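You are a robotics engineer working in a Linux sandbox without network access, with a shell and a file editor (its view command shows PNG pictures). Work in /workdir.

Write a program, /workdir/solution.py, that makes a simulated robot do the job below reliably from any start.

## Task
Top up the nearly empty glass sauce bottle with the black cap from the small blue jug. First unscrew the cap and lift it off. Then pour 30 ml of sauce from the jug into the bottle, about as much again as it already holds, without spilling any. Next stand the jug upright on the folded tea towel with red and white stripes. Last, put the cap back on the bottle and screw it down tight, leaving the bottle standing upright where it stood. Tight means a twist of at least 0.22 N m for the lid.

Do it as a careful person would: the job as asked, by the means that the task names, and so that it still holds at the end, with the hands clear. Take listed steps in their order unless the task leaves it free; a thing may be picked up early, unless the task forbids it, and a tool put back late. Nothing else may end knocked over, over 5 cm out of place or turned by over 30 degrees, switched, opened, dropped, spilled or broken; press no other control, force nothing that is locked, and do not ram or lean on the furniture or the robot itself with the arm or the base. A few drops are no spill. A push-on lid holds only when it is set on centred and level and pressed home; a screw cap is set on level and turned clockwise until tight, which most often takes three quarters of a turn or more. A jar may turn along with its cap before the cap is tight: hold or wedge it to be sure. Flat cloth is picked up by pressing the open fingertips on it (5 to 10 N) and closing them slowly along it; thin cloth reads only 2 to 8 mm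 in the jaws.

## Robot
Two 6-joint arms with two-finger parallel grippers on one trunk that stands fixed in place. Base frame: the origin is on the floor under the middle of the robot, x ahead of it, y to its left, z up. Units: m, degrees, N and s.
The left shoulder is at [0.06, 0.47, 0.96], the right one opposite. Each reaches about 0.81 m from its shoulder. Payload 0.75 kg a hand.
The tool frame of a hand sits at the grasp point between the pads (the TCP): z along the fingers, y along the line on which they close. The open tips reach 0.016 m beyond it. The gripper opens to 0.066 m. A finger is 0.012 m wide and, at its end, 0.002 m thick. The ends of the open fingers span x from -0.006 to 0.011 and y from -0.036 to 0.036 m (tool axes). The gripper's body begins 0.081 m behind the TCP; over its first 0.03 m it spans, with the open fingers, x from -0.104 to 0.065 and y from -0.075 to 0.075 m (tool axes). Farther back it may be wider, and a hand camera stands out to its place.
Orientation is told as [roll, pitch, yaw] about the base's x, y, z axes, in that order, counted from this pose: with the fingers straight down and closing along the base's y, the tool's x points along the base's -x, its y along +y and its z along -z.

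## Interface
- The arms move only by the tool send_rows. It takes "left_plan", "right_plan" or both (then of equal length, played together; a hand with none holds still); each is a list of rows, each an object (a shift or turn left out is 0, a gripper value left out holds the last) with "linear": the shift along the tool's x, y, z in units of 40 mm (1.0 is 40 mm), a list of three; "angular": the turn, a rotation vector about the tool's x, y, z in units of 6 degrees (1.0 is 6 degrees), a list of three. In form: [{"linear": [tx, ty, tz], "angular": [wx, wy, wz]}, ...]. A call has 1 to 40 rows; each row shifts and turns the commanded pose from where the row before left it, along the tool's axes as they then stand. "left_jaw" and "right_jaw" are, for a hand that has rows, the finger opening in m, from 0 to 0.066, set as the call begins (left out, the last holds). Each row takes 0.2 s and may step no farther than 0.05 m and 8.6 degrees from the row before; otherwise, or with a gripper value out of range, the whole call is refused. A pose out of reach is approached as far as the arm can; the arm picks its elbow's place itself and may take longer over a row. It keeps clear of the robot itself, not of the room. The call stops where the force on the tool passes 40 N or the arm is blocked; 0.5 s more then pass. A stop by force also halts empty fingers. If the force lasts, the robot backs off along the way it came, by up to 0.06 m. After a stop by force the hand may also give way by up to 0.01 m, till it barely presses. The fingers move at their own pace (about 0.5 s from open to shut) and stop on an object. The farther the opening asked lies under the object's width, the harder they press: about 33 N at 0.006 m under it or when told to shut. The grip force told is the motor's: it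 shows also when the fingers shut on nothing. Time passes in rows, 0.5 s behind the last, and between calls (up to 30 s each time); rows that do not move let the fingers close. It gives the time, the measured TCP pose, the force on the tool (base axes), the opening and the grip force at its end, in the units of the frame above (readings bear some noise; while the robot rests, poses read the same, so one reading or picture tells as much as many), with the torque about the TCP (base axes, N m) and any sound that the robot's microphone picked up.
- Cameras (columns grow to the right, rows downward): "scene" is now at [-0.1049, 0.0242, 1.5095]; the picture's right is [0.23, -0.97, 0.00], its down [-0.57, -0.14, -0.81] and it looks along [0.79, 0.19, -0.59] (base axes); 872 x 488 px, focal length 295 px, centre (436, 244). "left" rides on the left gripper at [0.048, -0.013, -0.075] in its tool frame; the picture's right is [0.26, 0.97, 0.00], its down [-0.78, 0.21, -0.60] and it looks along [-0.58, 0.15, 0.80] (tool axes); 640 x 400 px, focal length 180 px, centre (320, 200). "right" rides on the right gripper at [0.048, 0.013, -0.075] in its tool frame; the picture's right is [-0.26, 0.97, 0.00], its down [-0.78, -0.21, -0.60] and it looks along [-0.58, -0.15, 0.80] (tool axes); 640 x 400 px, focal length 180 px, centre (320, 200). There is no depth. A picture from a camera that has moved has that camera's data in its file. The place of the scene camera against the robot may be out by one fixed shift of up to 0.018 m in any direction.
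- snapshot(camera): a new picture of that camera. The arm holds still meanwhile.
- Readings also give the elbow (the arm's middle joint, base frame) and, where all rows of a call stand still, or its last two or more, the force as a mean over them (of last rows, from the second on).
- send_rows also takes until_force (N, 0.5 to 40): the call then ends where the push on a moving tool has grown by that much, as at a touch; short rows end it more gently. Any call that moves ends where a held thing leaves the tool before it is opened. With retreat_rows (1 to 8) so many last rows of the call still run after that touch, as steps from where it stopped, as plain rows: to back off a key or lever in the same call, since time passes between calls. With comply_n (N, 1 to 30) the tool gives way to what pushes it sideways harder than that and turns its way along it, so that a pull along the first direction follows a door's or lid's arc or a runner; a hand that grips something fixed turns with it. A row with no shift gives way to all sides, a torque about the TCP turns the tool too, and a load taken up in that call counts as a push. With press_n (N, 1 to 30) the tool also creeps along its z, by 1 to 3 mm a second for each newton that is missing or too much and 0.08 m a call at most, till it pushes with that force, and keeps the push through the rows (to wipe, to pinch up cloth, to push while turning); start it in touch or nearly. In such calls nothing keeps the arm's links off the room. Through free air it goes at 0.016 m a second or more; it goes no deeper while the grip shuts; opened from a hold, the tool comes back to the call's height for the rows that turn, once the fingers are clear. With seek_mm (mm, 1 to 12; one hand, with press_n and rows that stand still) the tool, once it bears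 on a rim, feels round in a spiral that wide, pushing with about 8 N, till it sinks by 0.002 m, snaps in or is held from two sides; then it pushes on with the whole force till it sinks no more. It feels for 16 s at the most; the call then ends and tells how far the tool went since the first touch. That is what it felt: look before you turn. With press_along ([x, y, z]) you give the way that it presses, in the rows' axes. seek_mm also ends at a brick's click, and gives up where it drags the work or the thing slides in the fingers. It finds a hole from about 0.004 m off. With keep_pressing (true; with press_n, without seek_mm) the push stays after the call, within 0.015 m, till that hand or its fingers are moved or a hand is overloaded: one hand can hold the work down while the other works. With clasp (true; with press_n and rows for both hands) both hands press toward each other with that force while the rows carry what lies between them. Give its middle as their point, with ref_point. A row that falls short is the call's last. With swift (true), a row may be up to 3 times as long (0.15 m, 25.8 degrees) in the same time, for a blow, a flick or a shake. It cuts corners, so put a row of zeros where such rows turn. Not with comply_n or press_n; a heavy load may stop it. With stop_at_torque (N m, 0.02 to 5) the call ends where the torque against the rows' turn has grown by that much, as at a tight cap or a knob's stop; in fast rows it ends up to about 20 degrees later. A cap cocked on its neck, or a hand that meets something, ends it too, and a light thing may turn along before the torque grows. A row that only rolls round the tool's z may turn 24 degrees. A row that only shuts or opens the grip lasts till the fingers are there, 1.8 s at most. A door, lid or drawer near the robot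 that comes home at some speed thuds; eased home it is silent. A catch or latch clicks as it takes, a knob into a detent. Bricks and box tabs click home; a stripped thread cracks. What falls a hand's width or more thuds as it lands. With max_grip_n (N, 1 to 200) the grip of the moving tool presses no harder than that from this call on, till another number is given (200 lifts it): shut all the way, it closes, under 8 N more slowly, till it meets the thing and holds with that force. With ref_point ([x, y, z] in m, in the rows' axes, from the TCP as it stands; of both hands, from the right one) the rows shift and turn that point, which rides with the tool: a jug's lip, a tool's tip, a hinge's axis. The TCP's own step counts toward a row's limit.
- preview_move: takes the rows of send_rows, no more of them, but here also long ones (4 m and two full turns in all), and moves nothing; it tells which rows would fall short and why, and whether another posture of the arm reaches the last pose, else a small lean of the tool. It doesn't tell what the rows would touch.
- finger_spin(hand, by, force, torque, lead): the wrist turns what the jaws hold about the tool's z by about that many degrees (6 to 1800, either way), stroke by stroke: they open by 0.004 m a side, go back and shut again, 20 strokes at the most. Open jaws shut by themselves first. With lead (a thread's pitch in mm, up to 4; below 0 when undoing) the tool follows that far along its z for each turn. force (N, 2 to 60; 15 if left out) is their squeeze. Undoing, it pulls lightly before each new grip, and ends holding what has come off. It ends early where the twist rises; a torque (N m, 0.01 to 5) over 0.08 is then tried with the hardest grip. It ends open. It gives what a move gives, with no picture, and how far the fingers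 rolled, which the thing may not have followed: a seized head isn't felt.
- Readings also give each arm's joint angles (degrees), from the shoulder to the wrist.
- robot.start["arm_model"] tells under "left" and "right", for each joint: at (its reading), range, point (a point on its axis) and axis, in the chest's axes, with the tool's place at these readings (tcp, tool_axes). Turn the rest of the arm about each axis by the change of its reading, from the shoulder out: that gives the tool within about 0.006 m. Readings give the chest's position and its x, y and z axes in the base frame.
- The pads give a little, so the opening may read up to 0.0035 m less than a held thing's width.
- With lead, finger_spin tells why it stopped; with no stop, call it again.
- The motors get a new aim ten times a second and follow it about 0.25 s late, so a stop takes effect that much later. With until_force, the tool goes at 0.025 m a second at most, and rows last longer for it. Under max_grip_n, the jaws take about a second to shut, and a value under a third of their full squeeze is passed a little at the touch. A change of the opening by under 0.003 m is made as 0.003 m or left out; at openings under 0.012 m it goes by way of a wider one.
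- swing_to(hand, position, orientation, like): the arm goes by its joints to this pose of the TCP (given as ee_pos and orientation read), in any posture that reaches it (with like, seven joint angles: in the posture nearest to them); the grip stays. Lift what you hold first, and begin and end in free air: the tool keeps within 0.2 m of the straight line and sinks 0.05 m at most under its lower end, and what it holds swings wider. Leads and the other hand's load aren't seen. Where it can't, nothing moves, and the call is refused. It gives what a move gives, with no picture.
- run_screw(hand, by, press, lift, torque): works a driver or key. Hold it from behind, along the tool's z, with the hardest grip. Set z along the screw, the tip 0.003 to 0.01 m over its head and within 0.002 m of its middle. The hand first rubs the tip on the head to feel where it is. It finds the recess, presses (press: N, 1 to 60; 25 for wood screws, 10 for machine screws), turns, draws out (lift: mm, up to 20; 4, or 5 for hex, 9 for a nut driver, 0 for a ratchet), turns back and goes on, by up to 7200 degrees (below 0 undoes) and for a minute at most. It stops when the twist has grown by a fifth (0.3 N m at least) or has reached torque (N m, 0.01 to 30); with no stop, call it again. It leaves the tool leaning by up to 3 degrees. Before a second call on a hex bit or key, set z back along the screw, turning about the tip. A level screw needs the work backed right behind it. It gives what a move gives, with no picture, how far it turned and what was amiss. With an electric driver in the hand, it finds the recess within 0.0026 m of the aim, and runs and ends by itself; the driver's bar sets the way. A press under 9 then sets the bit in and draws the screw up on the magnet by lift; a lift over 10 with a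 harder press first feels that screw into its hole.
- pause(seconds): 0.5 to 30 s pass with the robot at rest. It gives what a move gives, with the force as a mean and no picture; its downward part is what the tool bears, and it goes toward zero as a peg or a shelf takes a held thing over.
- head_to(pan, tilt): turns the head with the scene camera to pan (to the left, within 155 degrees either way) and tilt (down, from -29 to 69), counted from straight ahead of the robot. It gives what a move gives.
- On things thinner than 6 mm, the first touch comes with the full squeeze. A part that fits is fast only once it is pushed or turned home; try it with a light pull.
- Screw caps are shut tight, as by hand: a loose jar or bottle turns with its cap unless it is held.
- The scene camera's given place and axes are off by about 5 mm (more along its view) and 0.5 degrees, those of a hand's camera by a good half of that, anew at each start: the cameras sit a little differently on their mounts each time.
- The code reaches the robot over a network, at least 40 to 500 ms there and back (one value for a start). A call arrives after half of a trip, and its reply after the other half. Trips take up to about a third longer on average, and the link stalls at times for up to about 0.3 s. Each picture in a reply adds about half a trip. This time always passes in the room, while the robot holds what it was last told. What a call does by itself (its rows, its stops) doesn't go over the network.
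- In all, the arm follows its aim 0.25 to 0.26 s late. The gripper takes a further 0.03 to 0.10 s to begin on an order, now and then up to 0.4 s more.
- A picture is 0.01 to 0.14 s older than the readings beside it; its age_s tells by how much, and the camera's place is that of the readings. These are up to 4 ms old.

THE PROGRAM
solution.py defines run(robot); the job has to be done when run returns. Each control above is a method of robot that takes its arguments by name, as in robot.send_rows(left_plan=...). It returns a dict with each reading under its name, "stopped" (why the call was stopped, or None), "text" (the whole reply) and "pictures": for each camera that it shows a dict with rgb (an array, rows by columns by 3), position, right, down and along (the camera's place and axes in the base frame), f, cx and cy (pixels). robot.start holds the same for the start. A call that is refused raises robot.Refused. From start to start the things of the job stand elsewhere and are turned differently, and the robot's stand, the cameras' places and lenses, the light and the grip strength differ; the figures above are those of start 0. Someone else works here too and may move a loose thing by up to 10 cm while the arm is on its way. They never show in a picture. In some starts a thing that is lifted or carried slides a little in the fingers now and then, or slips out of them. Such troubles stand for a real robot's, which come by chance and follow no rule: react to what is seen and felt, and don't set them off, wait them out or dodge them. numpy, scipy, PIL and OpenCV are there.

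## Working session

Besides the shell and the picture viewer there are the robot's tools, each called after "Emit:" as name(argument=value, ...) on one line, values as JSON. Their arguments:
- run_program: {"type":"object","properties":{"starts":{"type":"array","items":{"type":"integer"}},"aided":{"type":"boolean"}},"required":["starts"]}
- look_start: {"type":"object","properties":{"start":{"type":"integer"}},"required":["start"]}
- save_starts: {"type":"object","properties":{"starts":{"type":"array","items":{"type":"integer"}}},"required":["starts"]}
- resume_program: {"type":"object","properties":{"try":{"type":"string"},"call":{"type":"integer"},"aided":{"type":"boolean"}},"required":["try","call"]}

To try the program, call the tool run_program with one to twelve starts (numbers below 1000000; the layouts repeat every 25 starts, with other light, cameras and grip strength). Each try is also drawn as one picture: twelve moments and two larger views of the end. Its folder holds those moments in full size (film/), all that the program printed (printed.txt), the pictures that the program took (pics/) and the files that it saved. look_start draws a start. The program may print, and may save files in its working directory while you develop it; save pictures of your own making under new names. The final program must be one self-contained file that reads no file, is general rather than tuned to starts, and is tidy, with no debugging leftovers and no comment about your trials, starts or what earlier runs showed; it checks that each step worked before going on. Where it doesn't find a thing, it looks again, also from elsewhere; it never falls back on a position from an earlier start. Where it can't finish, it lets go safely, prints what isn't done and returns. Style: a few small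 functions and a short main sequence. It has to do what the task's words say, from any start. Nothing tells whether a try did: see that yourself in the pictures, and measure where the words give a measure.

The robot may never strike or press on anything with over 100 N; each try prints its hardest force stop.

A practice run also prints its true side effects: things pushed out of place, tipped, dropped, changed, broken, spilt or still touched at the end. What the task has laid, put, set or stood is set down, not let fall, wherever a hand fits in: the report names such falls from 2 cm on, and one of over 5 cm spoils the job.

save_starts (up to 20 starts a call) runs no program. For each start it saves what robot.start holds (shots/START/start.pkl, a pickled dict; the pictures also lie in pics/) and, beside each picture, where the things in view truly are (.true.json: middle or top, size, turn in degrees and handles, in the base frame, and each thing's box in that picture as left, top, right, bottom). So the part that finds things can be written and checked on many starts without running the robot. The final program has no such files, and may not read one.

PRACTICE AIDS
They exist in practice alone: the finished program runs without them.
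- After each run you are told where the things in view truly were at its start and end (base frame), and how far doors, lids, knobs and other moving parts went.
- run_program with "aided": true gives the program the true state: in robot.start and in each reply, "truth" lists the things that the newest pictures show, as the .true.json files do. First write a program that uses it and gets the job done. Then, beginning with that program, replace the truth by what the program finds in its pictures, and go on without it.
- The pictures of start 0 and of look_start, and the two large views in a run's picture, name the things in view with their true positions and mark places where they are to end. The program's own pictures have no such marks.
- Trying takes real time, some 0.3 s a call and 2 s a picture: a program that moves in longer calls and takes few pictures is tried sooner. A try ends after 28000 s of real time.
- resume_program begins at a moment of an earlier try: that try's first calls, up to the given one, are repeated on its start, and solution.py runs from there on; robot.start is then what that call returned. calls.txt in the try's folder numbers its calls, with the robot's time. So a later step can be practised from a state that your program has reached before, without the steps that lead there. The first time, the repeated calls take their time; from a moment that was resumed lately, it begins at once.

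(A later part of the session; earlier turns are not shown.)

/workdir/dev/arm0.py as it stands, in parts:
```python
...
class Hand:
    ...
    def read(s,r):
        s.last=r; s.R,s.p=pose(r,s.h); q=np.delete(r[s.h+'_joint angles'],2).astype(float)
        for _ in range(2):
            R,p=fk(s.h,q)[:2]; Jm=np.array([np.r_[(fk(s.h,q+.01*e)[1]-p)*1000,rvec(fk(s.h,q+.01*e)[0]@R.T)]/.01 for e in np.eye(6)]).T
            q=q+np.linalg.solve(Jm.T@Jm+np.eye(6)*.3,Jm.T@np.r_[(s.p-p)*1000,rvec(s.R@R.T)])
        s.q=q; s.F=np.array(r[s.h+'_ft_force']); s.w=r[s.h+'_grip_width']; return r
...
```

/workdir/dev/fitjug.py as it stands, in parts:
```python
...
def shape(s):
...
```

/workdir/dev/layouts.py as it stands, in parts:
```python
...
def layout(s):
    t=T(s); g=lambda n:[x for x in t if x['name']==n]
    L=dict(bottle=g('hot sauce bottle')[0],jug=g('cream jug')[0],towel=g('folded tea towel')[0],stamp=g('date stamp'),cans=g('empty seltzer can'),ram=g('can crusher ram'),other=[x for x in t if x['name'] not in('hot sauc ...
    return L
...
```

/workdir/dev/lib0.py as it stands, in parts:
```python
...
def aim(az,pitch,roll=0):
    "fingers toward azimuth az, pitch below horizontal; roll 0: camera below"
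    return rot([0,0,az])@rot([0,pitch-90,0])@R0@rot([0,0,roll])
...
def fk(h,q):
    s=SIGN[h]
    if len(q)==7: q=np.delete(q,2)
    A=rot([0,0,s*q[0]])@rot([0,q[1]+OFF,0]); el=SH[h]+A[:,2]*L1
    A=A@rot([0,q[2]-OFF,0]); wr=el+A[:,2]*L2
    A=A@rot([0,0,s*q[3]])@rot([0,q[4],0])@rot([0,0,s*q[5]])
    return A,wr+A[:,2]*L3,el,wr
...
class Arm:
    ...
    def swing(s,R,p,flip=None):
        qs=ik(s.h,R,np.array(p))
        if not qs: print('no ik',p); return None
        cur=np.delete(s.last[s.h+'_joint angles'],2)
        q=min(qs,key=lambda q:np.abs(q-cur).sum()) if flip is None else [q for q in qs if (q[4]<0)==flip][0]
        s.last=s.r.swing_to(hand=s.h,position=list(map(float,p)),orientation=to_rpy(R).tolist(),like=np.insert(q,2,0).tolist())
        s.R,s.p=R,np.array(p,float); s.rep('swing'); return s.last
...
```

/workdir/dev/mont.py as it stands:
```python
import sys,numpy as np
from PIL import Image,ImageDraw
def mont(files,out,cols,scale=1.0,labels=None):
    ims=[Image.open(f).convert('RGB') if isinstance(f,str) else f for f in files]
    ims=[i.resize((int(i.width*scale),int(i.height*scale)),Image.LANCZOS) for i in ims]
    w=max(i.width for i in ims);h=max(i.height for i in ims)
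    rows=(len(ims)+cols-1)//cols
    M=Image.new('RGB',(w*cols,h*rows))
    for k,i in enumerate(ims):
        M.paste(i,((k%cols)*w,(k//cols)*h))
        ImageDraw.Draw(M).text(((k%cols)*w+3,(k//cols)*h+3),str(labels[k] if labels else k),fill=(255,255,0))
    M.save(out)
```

View /tmp/a.png

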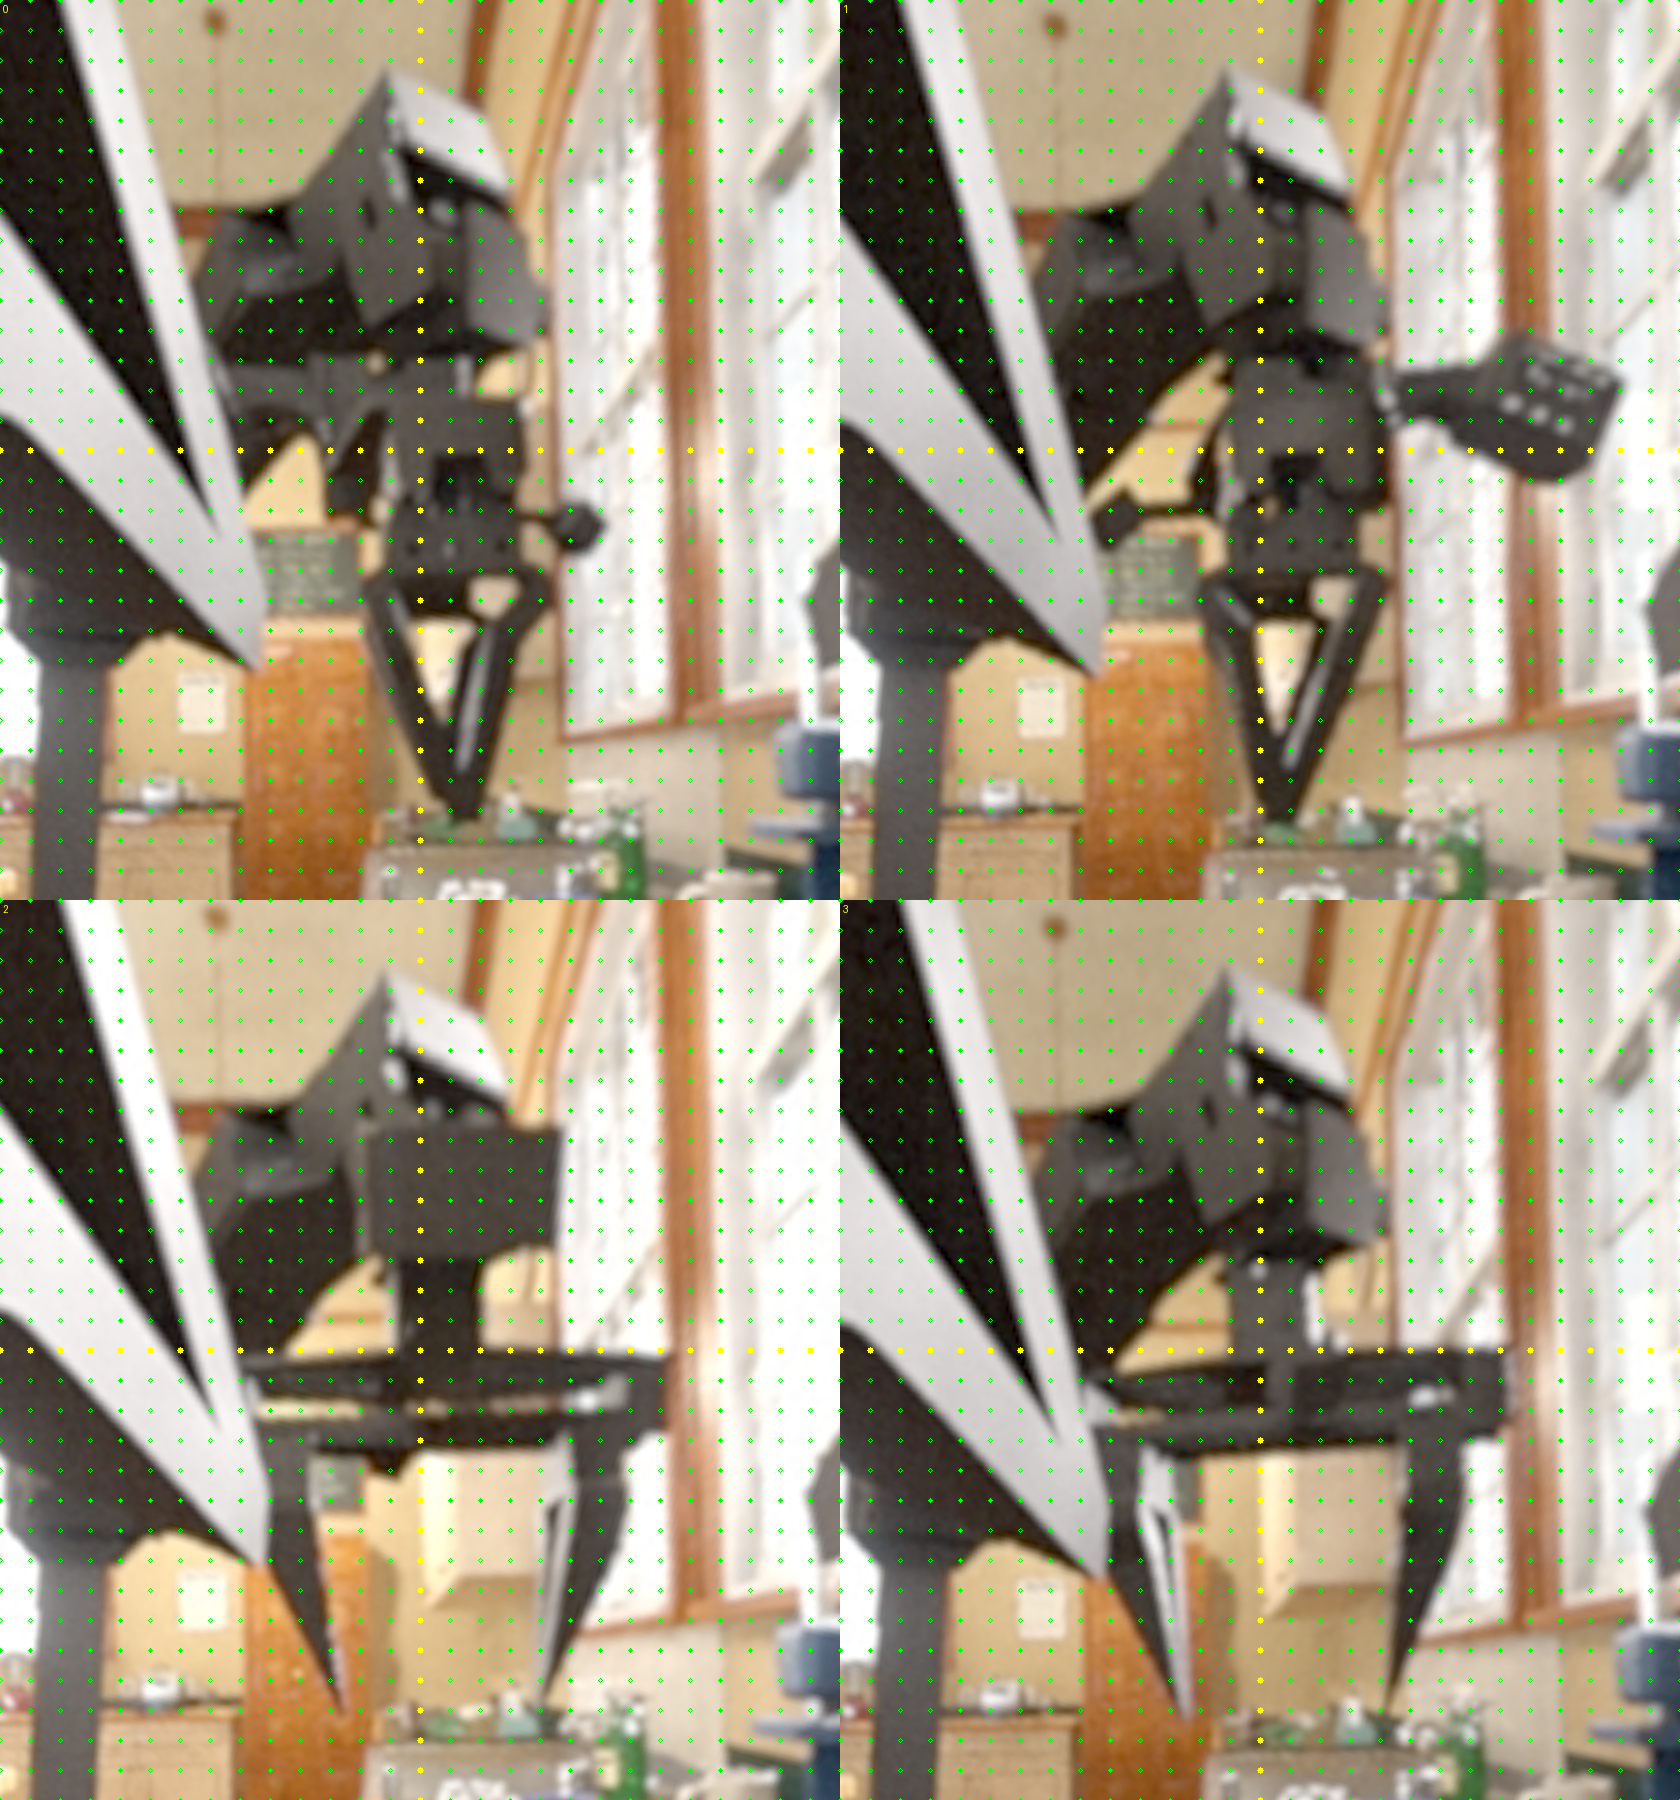

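```bash
mkdir -p /workdir/src; cd /workdir/src; cat > a_geom.py <<'EOF'
"""Top up the sauce bottle from the blue jug.

The arms' readings are centimetres off, so every grasp is steered by fitting a model of the
thing to pictures from the hand that takes it. Poses are 4 x 4 matrices, in metres and degrees.
"""
from functools import cached_property
from itertools import product

import cv2
import numpy as np
from numpy.linalg import inv, norm


class Trouble(Exception):
    """A step could not be done."""


# ---------------------------------------------------------------- geometry

def turn(x=0.0, y=0.0, z=0.0):
    """The pose that turns by a rotation vector."""
    pose = np.eye(4)
    pose[:3, :3] = cv2.Rodrigues(np.radians([x, y, z], dtype=float))[0]
    return pose


def shift(x=0.0, y=0.0, z=0.0):
    pose = np.eye(4)
    pose[:3, 3] = x, y, z
    return pose


def put(pose, place):
    """The same orientation at another place."""
    return shift(*(place - pose[:3, 3])) @ pose


def apply(pose, points):
    return np.asarray(points) @ pose[:3, :3].T + pose[:3, 3]


def spin(pose):
    """The rotation vector of a pose."""
    return np.degrees(cv2.Rodrigues(pose[:3, :3].copy())[0][:, 0])


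def nudge(pose, step, pivot):
    """Shift by step[:3] and turn by step[3:] about the pivot."""
    return shift(*(pivot + step[:3])) @ turn(*step[3:]) @ shift(*-pivot) @ pose


def bearing(vector):
    return np.degrees(np.arctan2(vector[1], vector[0]))


def wrap(angle):
    return (angle + 180) % 360 - 180


def lean(pose):
    return np.degrees(np.arccos(np.clip(pose[2, 2], -1, 1)))


def pointing(heading, dip, roll=0.0):
    """Fingers toward a heading, dipped below the level; without roll the camera is underneath."""
    return turn(z=heading) @ turn(y=dip + 90) @ turn(z=roll)


def glide(start, end, step=0.03, angle=6.0):
    """Poses from one to the other, starting and stopping softly."""
    way, twist = (end - start)[:3, 3], spin(end @ inv(start))
    count = int(np.ceil(1.5 * max(norm(way) / step, norm(twist) / angle, 0.5)))
    shares = (1 - np.cos(np.linspace(0, np.pi, count + 1)[1:])) / 2
    return [nudge(start, np.r_[way, twist] * share, start[:3, 3]) for share in shares]


# ---------------------------------------------------------------- arm kinematics

UPPER_ARM, FOREARM, WRIST, CRANK = 0.3059, 0.3, 0.1997, 11.25
LOWEST = np.array([-170, -100, 20, -168, -102, -168])
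HIGHEST = np.array([170, 66, 170, 168, 122, 168])


def shoulder(side):
    return np.array([0.06, 0.47 * side, 0.96])


def forward(side, joints):
    """The tool's pose; side is 1 for the left arm and -1 for the right."""
    a, b, c, d, e, f = joints
    return (shift(*shoulder(side)) @ turn(z=-side * a) @ turn(y=b + CRANK) @ shift(z=UPPER_ARM)
            @ turn(y=c - CRANK) @ shift(z=FOREARM) @ turn(z=-side * d) @ turn(y=e)
            @ turn(z=-side * f) @ shift(z=WRIST))


def inverse(side, pose):
    """The joint angles for a pose, with the wrist bent either way."""
    reach = apply(pose, [0, 0, -WRIST]) - shoulder(side)
    span = min(norm(reach), UPPER_ARM + FOREARM - 1e-4)
    angle = lambda a, b, c: np.degrees(np.arccos(np.clip((a * a + b * b - c * c) / (2 * a * b), -1, 1)))
    bend = 180 - angle(UPPER_ARM, FOREARM, span)
    lift = np.degrees(np.arccos(reach[2] / norm(reach))) - angle(UPPER_ARM, span, FOREARM)
    rest = turn(y=-lift - bend) @ turn(z=-bearing(reach)) @ pose
    return [np.array([-side * bearing(reach), lift - CRANK, bend + CRANK,
                      -side * bearing(way * rest[:2, 2]), way * lean(rest),
                      -side * bearing(way * rest[2, :2] * [-1, 1])]) for way in (1, -1)]


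def trace(side, poses, joints):
    """The joint angles along a run of poses, keeping the posture."""
    path = []
    for pose in poses:
        joints = joints + min((wrap(q - joints) for q in inverse(side, pose)), key=norm)
        path.append(joints)
    return np.array(path)


EOF
cat > b_vis.py <<'EOF'
# ---------------------------------------------------------------- shapes, in millimetres

AROUND = np.arange(-180, 180, 7.5)


def circle(z, radius, angles=AROUND):
    angles = np.radians(angles)
    return np.stack([radius * np.cos(angles), radius * np.sin(angles), z + 0 * angles], 1) / 1000


def loft(sections):
    """Convex pieces that join each section to the next."""
    return [np.vstack(pair) for pair in zip(sections, sections[1:])]


def box(x, y, z):
    return np.array(list(product(x, y, z))) / 1000


def handle_line(shares):
    """Points and directions along the jug's handle, from its upper root to its lower."""
    t = np.asarray(shares)[:, None]
    a, b, c, d = np.array([[-26, 0, 81.4], [-74.8, 0, 105.6], [-93.2, 0, 43.6], [-34, 0, 25]]) / 1000
    along = (1 - t) ** 2 * (b - a) + 2 * t * (1 - t) * (c - b) + t * t * (d - c)
    return ((1 - t) ** 3 * a + 3 * t * (1 - t) ** 2 * b + 3 * t * t * (1 - t) * c + t ** 3 * d,
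            along / norm(along, axis=1)[:, None])


def jug_shape():
    """The jug stands on the origin with its spout toward x."""
    spout = np.exp(-(AROUND / 18.4) ** 2)
    body = [circle(z + bulge * spout / 10, radius + bulge * spout) for z, radius, bulge in (
        (0, 26.4, 0), (16, 32.5, 0), (36.6, 37.3, 0), (59.4, 33.4, 0), (77.3, 28.8, 0),
        (91.5, 29.8, 6.7), (100, 30.4, 8.2))]
    oval = circle(0, 1, AROUND[::4])
    handle = [point + 3.8 * oval[:, :1] * np.cross(along, [0, 1, 0]) + 6.8 * oval * [0, 1, 0]
              for point, along in zip(*handle_line(np.linspace(0, 1, 15)))]
    return loft(body) + loft(handle)


def finger_shape(opening):
    """Convex pieces of both fingers in the tool frame."""
    pieces = loft([box((-2, 8), (-0.6, 1.5), [16]), box((-6, 11), (1, 8), [0]),
                   box((-17.5, 17.5), (4.5, 22), [-32])])
    pieces.append(box((-26, 27), (5, 28), (-33, -72)))
    return [(piece + [0, opening / 2, 0]) * [1, side, 1] for piece in pieces for side in (1, -1)]


FINGER_EDGES = np.array([
    [8, 32.4, 15.5, -1, 32.6, 13], [-1.5, 32.7, 11.1, -24.2, 38.9, -51.5],
    [8.2, 34.1, 16.7, 18, 54.1, -30.6], [2.6, 34.5, -2.4, -15.7, 39.5, -53.5],
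    [2.3, 34.3, -0.8, 9.7, 38, -38.4], [-15, 39.5, -56.3, 6.6, 39.8, -56.3],
    [-18.1, 40.3, -56.9, -17.6, 40.1, -63.4], [19.2, 41, -55.4, 19.2, 40.9, -65.5],
    [10.2, 34, 7, 17.6, 38.4, -32.5], [24.3, 46.3, -43.1, 25.5, 56, -43.8]]) / 1000


# ---------------------------------------------------------------- pictures

def ramp(value, low, high):
    return np.clip((value - low) / (high - low), 0, 1)


def sample(image, pixels):
    pixels = (pixels - 0.5).astype(np.float32)
    return cv2.remap(image, pixels[..., 0], pixels[..., 1], cv2.INTER_LINEAR)


class View:
    """A picture and the camera that took it."""

    def __init__(self, picture, mount=np.eye(4)):
        self.rgb = np.asarray(picture['rgb'], np.float32)
        self.focal, self.centre = picture['f'], np.array([picture['cx'], picture['cy']])
        self.pose = np.eye(4)
        self.pose[:3] = np.array([picture[key] for key in ('right', 'down', 'along', 'position')]).T
        self.pose = self.pose @ mount
        self.clear = np.pad(np.ones(np.subtract(self.rgb.shape[:2], 6), np.float32), 3)

    def project(self, points):
        seen = (points - self.pose[:3, 3]) @ self.pose[:3, :3]
        return self.centre + self.focal * seen[..., :2] / np.maximum(seen[..., 2:], 0.005)

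    def ray(self, pixel):
        way = self.pose[:3, :3] @ np.r_[(pixel - self.centre) / self.focal, 1]
        return way / norm(way)

    def silhouette(self, pieces, pose, zoom=1):
        mask = np.zeros(np.multiply(self.rgb.shape[:2], zoom), np.uint8)
        for piece in pieces:
            corners = (self.project(apply(pose, piece)) * zoom - 0.5) * 16
            cv2.fillConvexPoly(mask, cv2.convexHull(corners.round().astype(np.int32)), 1, shift=4)
        return mask

    def hide(self, pieces, pose):
        """Leave out what lies behind these pieces."""
        self.clear *= 1 - cv2.dilate(self.silhouette(pieces, pose), np.ones((5, 5)))

    @cached_property
    def tone(self):
        return np.sqrt(self.rgb + 4)

    @cached_property
    def colours(self):
        red, green, blue = cv2.split(cv2.GaussianBlur(self.rgb, (0, 0), 0.7))
        warmth = (red - blue) / (red + blue + 12)
        plain = ramp(np.abs(warmth - 0.1), 0.32, 0.2) * ramp(np.abs(red - green) / (red + green + 20), 0.18, 0.1)
        return {'blue': ramp((blue - (red + green) / 2) / (blue + 20), 0.1, 0.25),
                'amber': ramp(warmth, 0.25, 0.5),
                'black': plain * ramp(green, 130, 60),
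                'pale': plain * ramp(green, 45, 100),
                'red': ramp((red - green) / (red + green + 12), 0.2, 0.35)}

    @cached_property
    def slopes(self):
        """For eight directions, how clearly an edge lies across each."""
        smooth = cv2.GaussianBlur(self.tone, (0, 0), 1.0)
        dx, dy = cv2.Sobel(smooth, -1, 1, 0) / 8, cv2.Sobel(smooth, -1, 0, 1) / 8
        xx, xy, yy = (cv2.GaussianBlur(part.sum(2), (0, 0), 1.2) for part in (dx * dx, dx * dy, dy * dy))
        return [((xx - yy) * np.cos(a) + 2 * xy * np.sin(a)) / (xx + yy + 0.08) * self.clear
                for a in np.arange(8, dtype=np.float32) * np.float32(np.pi / 4)]


EOF
cd ../dev; python - <<'EOF'
import sys; exec(open('../src/a_geom.py').read())
import lib0
rng=np.random.default_rng(0)
for h,s in (('left',1),('right',-1)):
    q=np.array([20,10,80,30,60,-40.]); T=forward(s,q); print(np.abs(T[:3,3]-lib0.fk(h,q)[1]).max(),np.abs(T[:3,:3]-lib0.fk(h,q)[0]).max(),inverse(s,T))
print(np.abs(pointing(30,40,20)[:3,:3]-lib0.aim(30,40,20)).max())
import timeit; print(timeit.timeit(lambda:inverse(1,T),number=1000))
EOF
```

```text
5.551115123125783e-17 1.6653345369377348e-16 [array([ 20.,  10.,  80.,  30.,  60., -40.]), array([  20.,   10.,   80., -150.,  -60.,  140.])]
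5.551115123125783e-17 1.6653345369377348e-16 [array([ 20.,  10.,  80.,  30.,  60., -40.]), array([  20.,   10.,   80., -150.,  -60.,  140.])]
2.7755575615628914e-16
0.08741275100055645
```

```bash
cd /workdir/src; cat > c_fit.py <<'EOF'
# ---------------------------------------------------------------- fitting shapes to pictures

def bottle_shape(capped, s=(15, 171, 14.5, 150, 22.3, 4, 37, 97, 65, 23.3, 153.5)):
    """Parts as (convex pieces, colour, weight, highest edge); the label faces x."""
    top = [circle(s[3], s[2]), circle(s[1], s[0])] if capped else [circle(s[3], s[2]), circle(s[10], s[2])]
    arc = np.linspace(-s[8], s[8], 12)
    label = np.stack([circle(s[6], 24.2, arc), circle(85, 24.2, arc), circle(s[7], s[9], arc)], 1)
    glass = [circle(z, radius) for z, radius in ((1, 24), (88, 24), (100, 22.5), (130, 13), (150, 12.5))]
    return [(loft(top), 'black', 1, 1), (loft(label), 'pale', 1, 1),
            (loft([circle(s[5], s[4]), circle(22, s[4])]), 'amber', 1, 0.02), (loft(glass), None, 0.4, 0.148)]


JUG = [(jug_shape(), 'blue', 1, 1)]
BOTTLE, OPEN_BOTTLE = bottle_shape(True), bottle_shape(False)


def outline(view, part, pose, gap):
    """Points of a part that lie on its outline in the picture, with the outward directions."""
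    pieces, _, _, highest = part
    points, normals = [], []
    for piece in pieces:
        pixels = view.project(apply(pose, piece))
        hull = cv2.convexHull(pixels.astype(np.float32), returnPoints=False)[:, 0]
        sides = pixels[np.roll(hull, -1)] - pixels[hull]
        lengths = norm(sides, axis=1) + 1e-9
        ends = np.cumsum(lengths)
        at = np.arange(gap / 2, min(ends[-1], 2000), gap)
        k = np.searchsorted(ends, at)
        back = ((ends[k] - at) / lengths[k])[:, None]
        points.append(piece[hull[k]] * back + piece[np.roll(hull, -1)[k]] * (1 - back))
        normals.append(sides[k, ::-1] * [1, -1] / lengths[k, None])
    points, normals = np.vstack(points), np.vstack(normals)
    beyond = view.project(apply(pose, points)) + 0.8 * normals
    keep = (sample(view.silhouette(pieces, pose, 2), 2 * beyond[None])[0] == 0) & (points[:, 2] < highest)
    return points[keep], normals[keep]


def sweep(view, shape, guesses, reach):
    """Slide each guess over the picture; give them at their best places, the best first."""
    names, half = list(view.colours), reach // 2
    layers = view.slopes + [view.colours[name] * view.clear for name in names]
    layers = np.array([cv2.resize(layer, None, fx=0.5, fy=0.5, interpolation=cv2.INTER_AREA) for layer in layers])
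    layers = np.pad(layers, [(0, 0), (half, half), (half, half)])
    windows = np.lib.stride_tricks.sliding_window_view(layers, (2 * half + 1,) * 2, (1, 2))
    found = []
    for pose in guesses:
        score = np.zeros(windows.shape[-2:])
        for part in shape:
            points, normals = outline(view, part, pose, 3)
            pixels = view.project(apply(pose, points))
            terms = [(np.round(np.arctan2(*normals.T[::-1]) * 8 / np.pi).astype(int) % 8, 0, 1.0)]
            if part[1]:
                terms += [(8 + names.index(part[1]), -2, 0.6), (8 + names.index(part[1]), 2.5, -0.3)]
            for layer, out, weight in terms:
                x, y = np.clip((pixels + out * normals) // 2, 0, np.subtract(windows.shape[2:0:-1], 1)).astype(int).T
                score += weight * part[2] * windows[layer, y, x].sum(0) / (len(points) + 5)
        slide = 2 * (np.array(np.unravel_index(score.argmax(), score.shape))[::-1] - half)
        middle, eye = apply(pose, [0, 0, 0.07]), view.pose[:3, 3]
        place = eye + view.ray(view.project(middle) + slide) * norm(middle - eye)
        found.append((score.max(), shift(*(place - middle)) @ pose))
    return [pose for _, pose in sorted(found, key=lambda entry: -entry[0])]


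def nearest_edges(view, pixels, normals, reach, colour=None):
    """How far along each normal an edge lies, and how clear it is."""
    steps = np.arange(-reach - 2, reach + 2.1, 0.5)
    line = pixels[:, None] + steps[:, None] * normals[:, None]
    tone = sum(sample(view.tone, line + side * normals[:, None, ::-1] * [1, -1]) for side in (-1, 0, 1)) / 3
    slope = norm(tone[:, 5:-3] + tone[:, 6:-2] - tone[:, 3:-5] - tone[:, 2:-6], axis=2)
    peak = (slope >= np.roll(slope, 1, 1)) & (slope >= np.roll(slope, -1, 1))
    clarity = slope / (slope + 2) * peak * sample(view.clear, line[:, 4:-4])
    if colour:
        inside = sample(view.colours[colour], line)
        clarity *= 0.1 + 0.4 * inside[:, :-8] + 0.5 * np.clip(inside[:, :-8] - inside[:, 8:], 0, 1)
    best = 1 + (clarity * np.exp(-0.5 * (steps[4:-4] / reach) ** 2))[:, 1:-1].argmax(1)
    rows = np.arange(len(best))
    before, top, after = (slope[rows, best + k] for k in (-1, 0, 1))
    fine = np.clip((before - after) / np.minimum(2 * (before - 2 * top + after), -1e-6), -0.5, 0.5)
    return steps[4 + best] + fine / 2, clarity[rows, best]


def settle(rates, gaps, weights, drift, spread, reach):
    """The step of a pose that best closes the gaps to the edges, and the gaps that remain."""
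    step, hold = np.zeros(6), 1 / np.square(spread)
    for _ in range(6):
        trust = weights / (1 + (4 * (gaps - rates @ step) / reach) ** 2) / reach ** 2 * 2
        step = np.linalg.solve(rates.T @ (trust[:, None] * rates) + np.diag(hold),
                               rates.T @ (trust * gaps) - hold * drift)
    return step, gaps - rates @ step


def edge_rates(view, points, normals, pivot):
    """How fast points cross their edges for each way of nudging them."""
    pixels = view.project(points)
    ways = [1e-4 * axis for axis in np.eye(3)] + [np.cross(axis, points - pivot) * np.radians(1e-4) for axis in np.eye(3)]
    return np.stack([((view.project(points + way) - pixels) * normals).sum(1) * 1e4 for way in ways], 1)


def fit(view, shape, pose, prior, spread, reaches=(6, 5, 4, 3, 2, 2)):
    """Pull a shape onto the picture's edges; also gives the share of its outline that was met."""
    for reach in reaches:
        pivot, rates, gaps, weights, shares = apply(pose, [0, 0, 0.07]), [], [], [], []
        for part in shape:
            points, normals = outline(view, part, pose, 1.5)
            points = apply(pose, points)
            if len(points) < 4:
                continue
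            gap, clarity = nearest_edges(view, view.project(points), normals, reach, part[1])
            rates.append(edge_rates(view, points, normals, pivot))
            gaps.append(gap)
            weights.append(clarity * part[2])
            shares.append(np.full(len(gap), 1 / (sample(view.clear, view.project(points)[None]).sum() + 20)))
        if not rates:
            return pose, 0.0
        drift = np.r_[pivot - apply(prior, [0, 0, 0.07]), spin(pose @ inv(prior))]
        weights = np.hstack(weights)
        step, left = settle(np.vstack(rates), np.hstack(gaps), weights, drift, spread, reach)
        pose = nudge(pose, step, pivot)
    return pose, (weights * np.hstack(shares) * np.exp(-left ** 2)).sum() / sum(part[2] for part in shape)


def locate(view, shape, prior, loose=0.01, tilt=3.0, twist=5.0):
    """Find a shape that lies within about so many metres and degrees of the prior."""
    middle, rng = apply(prior, [0, 0, 0.07]), np.random.default_rng(0)
    sight = middle - view.pose[:3, 3]
    count = int(np.clip(12 + 1500 * loose + 6 * tilt + twist, 0, 260))
    guesses = [nudge(prior @ turn(z=twist * a), np.r_[sight / norm(sight) * loose * b, tilt * c, tilt * d, 0], middle)
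               for a, b, c, d in rng.uniform(-1, 1, (count, 4))]
    guesses = sweep(view, shape, [prior] + guesses, int(np.clip(1.3 * loose * view.focal / norm(sight), 6, 90)))
    spread = [loose] * 3 + [tilt, tilt, max(tilt, twist)]
    return max((fit(view, shape, guess, prior, spread) for guess in guesses[:4]), key=lambda found: found[1])


def find_mount(picture, tool, side, opening):
    """How the hand's camera truly sits, from where its own fingers appear."""
    view = View(picture)
    counts = np.maximum(5, norm(FINGER_EDGES[:, 3:] - FINGER_EDGES[:, :3], axis=1) / 0.0025).astype(int)
    ends = np.repeat(FINGER_EDGES + np.tile([0, (opening - 0.066) / 2, 0], 2), counts, 0)
    shares = np.hstack([(np.arange(count) + 0.5) / count for count in counts])[:, None]
    points, ahead = (np.vstack([line, line * [1, -1, 1]]) for line in (
        ends[:, :3] + (shares + extra) * (ends[:, 3:] - ends[:, :3]) for extra in (0, 0.01)))
    along = view.project(apply(tool, ahead)) - view.project(apply(tool, points))
    normals = along[:, ::-1] * [1, -1] / norm(along, axis=1)[:, None]
    offsets = np.array(list(product(np.arange(-0.01, 0.0101, 0.001), repeat=3)))
    pixels = view.project(apply(tool, points) + offsets[:, None])
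    layers = np.round(np.arctan2(*normals.T[::-1]) * 8 / np.pi).astype(int) % 8
    score = sum(sample(view.slopes[k], pixels[:, layers == k]).sum(1) for k in set(layers))
    moved, eye = shift(*offsets[score.argmax()]), view.pose[:3, 3]
    for reach in (5, 3, 2, 2):
        seen = apply(moved @ tool, points)
        gaps, clarity = nearest_edges(view, view.project(seen), normals, reach)
        drift = np.r_[apply(moved, eye) - eye, spin(moved)]
        step, left = settle(edge_rates(view, seen, normals, eye), gaps, clarity, drift, [0.006] * 3 + [0.3] * 3, reach)
        moved = nudge(moved, step, eye)
    return inv(view.pose) @ inv(moved) @ view.pose, np.mean(clarity * np.exp(-left ** 2))


EOF
cd ../dev; cat > S.py <<'EOF'
import os,json,pickle,glob
from PIL import Image,ImageDraw
for _f in ('a_geom','b_vis','c_fit','d_scene'):
    if os.path.exists(f'/workdir/src/{_f}.py'): exec(compile(open(f'/workdir/src/{_f}.py').read(),_f,'exec'))
from mont import mont
np.set_printoptions(suppress=True,linewidth=200,precision=4)
def load(f):
    d=json.load(open(f[:-4]+'.json')); d['rgb']=np.array(Image.open(f).convert('RGB')); return d
def rpy(o,p): return shift(*p)@turn(z=o[2])@turn(y=o[1])@turn(x=o[0])@turn(y=180)
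NOM={1:put(turn(-31.14,-23.99,72.45),np.array([.0482,-.0128,-.0747])),-1:put(turn(-25.67,-33.38,100.81),np.array([.0482,.0128,-.0747]))}
def tool_of(pic,side): return View(pic).pose@inv(NOM[side])
def truth(s):
    t=json.load(open(f'/workdir/shots/{s}/pics/000_scene.true.json'))['things']; g=lambda n:[x for x in t if x['name']==n][0]
    b,j,w=g('hot sauce bottle'),g('cream jug'),g('folded tea towel')
    return dict(bottle=shift(*b['centre'][:2],.915)@turn(z=b['yaw']-90),jug=shift(*j['centre'][:2],.915)@turn(z=j['yaw']+180),towel=shift(*w['centre'][:2],.932)@turn(z=w['yaw']))
def overlay(view,items,k=3,pad=25,gamma=.7,flip=False,size=None):
    U=[view.project(apply(T,outline(view,part,T,2.5)[0])) for sh,T in items for part in sh]; A=np.vstack(U)
    h,w=view.rgb.shape[:2]; lo=np.clip(A.min(0)-pad,0,[w-20,h-20]).astype(int); hi=np.clip(A.max(0)+pad,20,[w,h]).astype(int)
    if size: k=min(size[0]/(hi-lo)[0],size[1]/(hi-lo)[1])
    im=Image.fromarray((255*(view.rgb/255)**gamma*(.75+.25*view.clear[...,None])).astype(np.uint8)).crop((*lo,*hi)).resize(tuple(((hi-lo)*k).astype(int)),Image.BICUBIC); d=ImageDraw.Draw(im)
    for i,u in enumerate(U):
        for x,y in (u-lo)*k: d.rectangle([x-.6,y-.6,x+.4,y+.4],fill=[(0,255,0),(255,0,255),(0,255,255),(255,255,0)][i%4])
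    return im.rotate(180) if flip else im
EOF
cat > t2.py <<'EOF'
from S import *
import time
ms=[]
for s in range(40):
    st=pickle.load(open(f'../shots/{s}/start.pkl','rb'))
    for h,sd in (('left',1),('right',-1)):
        p=st['pictures'][h]; t=time.time(); m,q=find_mount(p,tool_of(p,sd),sd,.066); ms.append(np.r_[(NOM[sd]@m)[:3,3]*1000-NOM[sd][:3,3]*1000,spin(m),q])
ms=np.array(ms); S_,L_,C_=pickle.load(open('/tmp/fing.pkl','rb')); ref=np.array([c[0] for c in C_[:80]]); ref[::2,1]*=-1
print(time.time()-t,ms.mean(0),ms.std(0),'diff',(ms[:,:3]-ref).mean(0),(ms[:,:3]-ref).std(0),np.abs(ms[:,:3]-ref).max(0),np.sort(ms[:,6])[:8])
ims=[]
for run,s,names in (('005_start19',19,['004_right','008_right','011_right','021_right']),('009_start7',7,['004_left','008_left'])):
  for n in names:
    sd=1 if 'left' in n else -1; p0=load(f'../runs/{run}/pics/000_{n[4:]}.png'); m=find_mount(p0,tool_of(p0,sd),sd,.066)[0]
    p=load(f'../runs/{run}/pics/{n}.png'); v=View(p,m); v.hide(finger_shape(.066),tool_of(p,sd)); t=time.time()
    T,q=locate(v,BOTTLE,truth(s)['bottle'],.04,6,30); print(n,round(time.time()-t,1),round(q,2),(T[:3,3]-truth(s)['bottle'][:3,3])*1000,spin(T@inv(truth(s)['bottle'])))
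    ims.append(overlay(v,[(BOTTLE,T)],flip=True,size=(320,900),pad=15))
mont(ims,'/tmp/a.png',6)
EOF
python t2.py
```

```text
0.33742260932922363 [ 0.0353 -0.1289  0.0751 -0.0556  0.008  -0.0959  0.6045] [2.1909 1.6244 2.7259 0.1194 0.1068 0.1614 0.0634] diff [0.5456 0.0106 0.0323] [0.0492 0.1312 0.0515] [0.6916 0.5255 0.2033] [0.4707 0.4765 0.484  0.4848 0.502  0.5141 0.5191 0.5224]
004_right 1.1 0.39 [ 4.0127 -5.3141 10.4588] [0.1434 4.2372 1.8918]
008_right 1.1 0.37 [ 12.5417 -16.0741   7.2797] [-0.5096  4.0973  1.3771]
011_right 1.1 0.39 [ 12.0326 -13.3081  -1.2562] [2.235  3.1305 2.0441]
021_right 0.7 0.4 [ 11.9218 -11.9662  -1.4125] [2.7078 3.0143 1.2408]
004_left 0.7 0.26 [10.0439  1.1707 15.6249] [-3.4216 -1.0718 -3.1127]
008_left 0.6 0.3 [ 9.5208  4.5786 14.2499] [-1.736  -0.6446 -4.3462]
```

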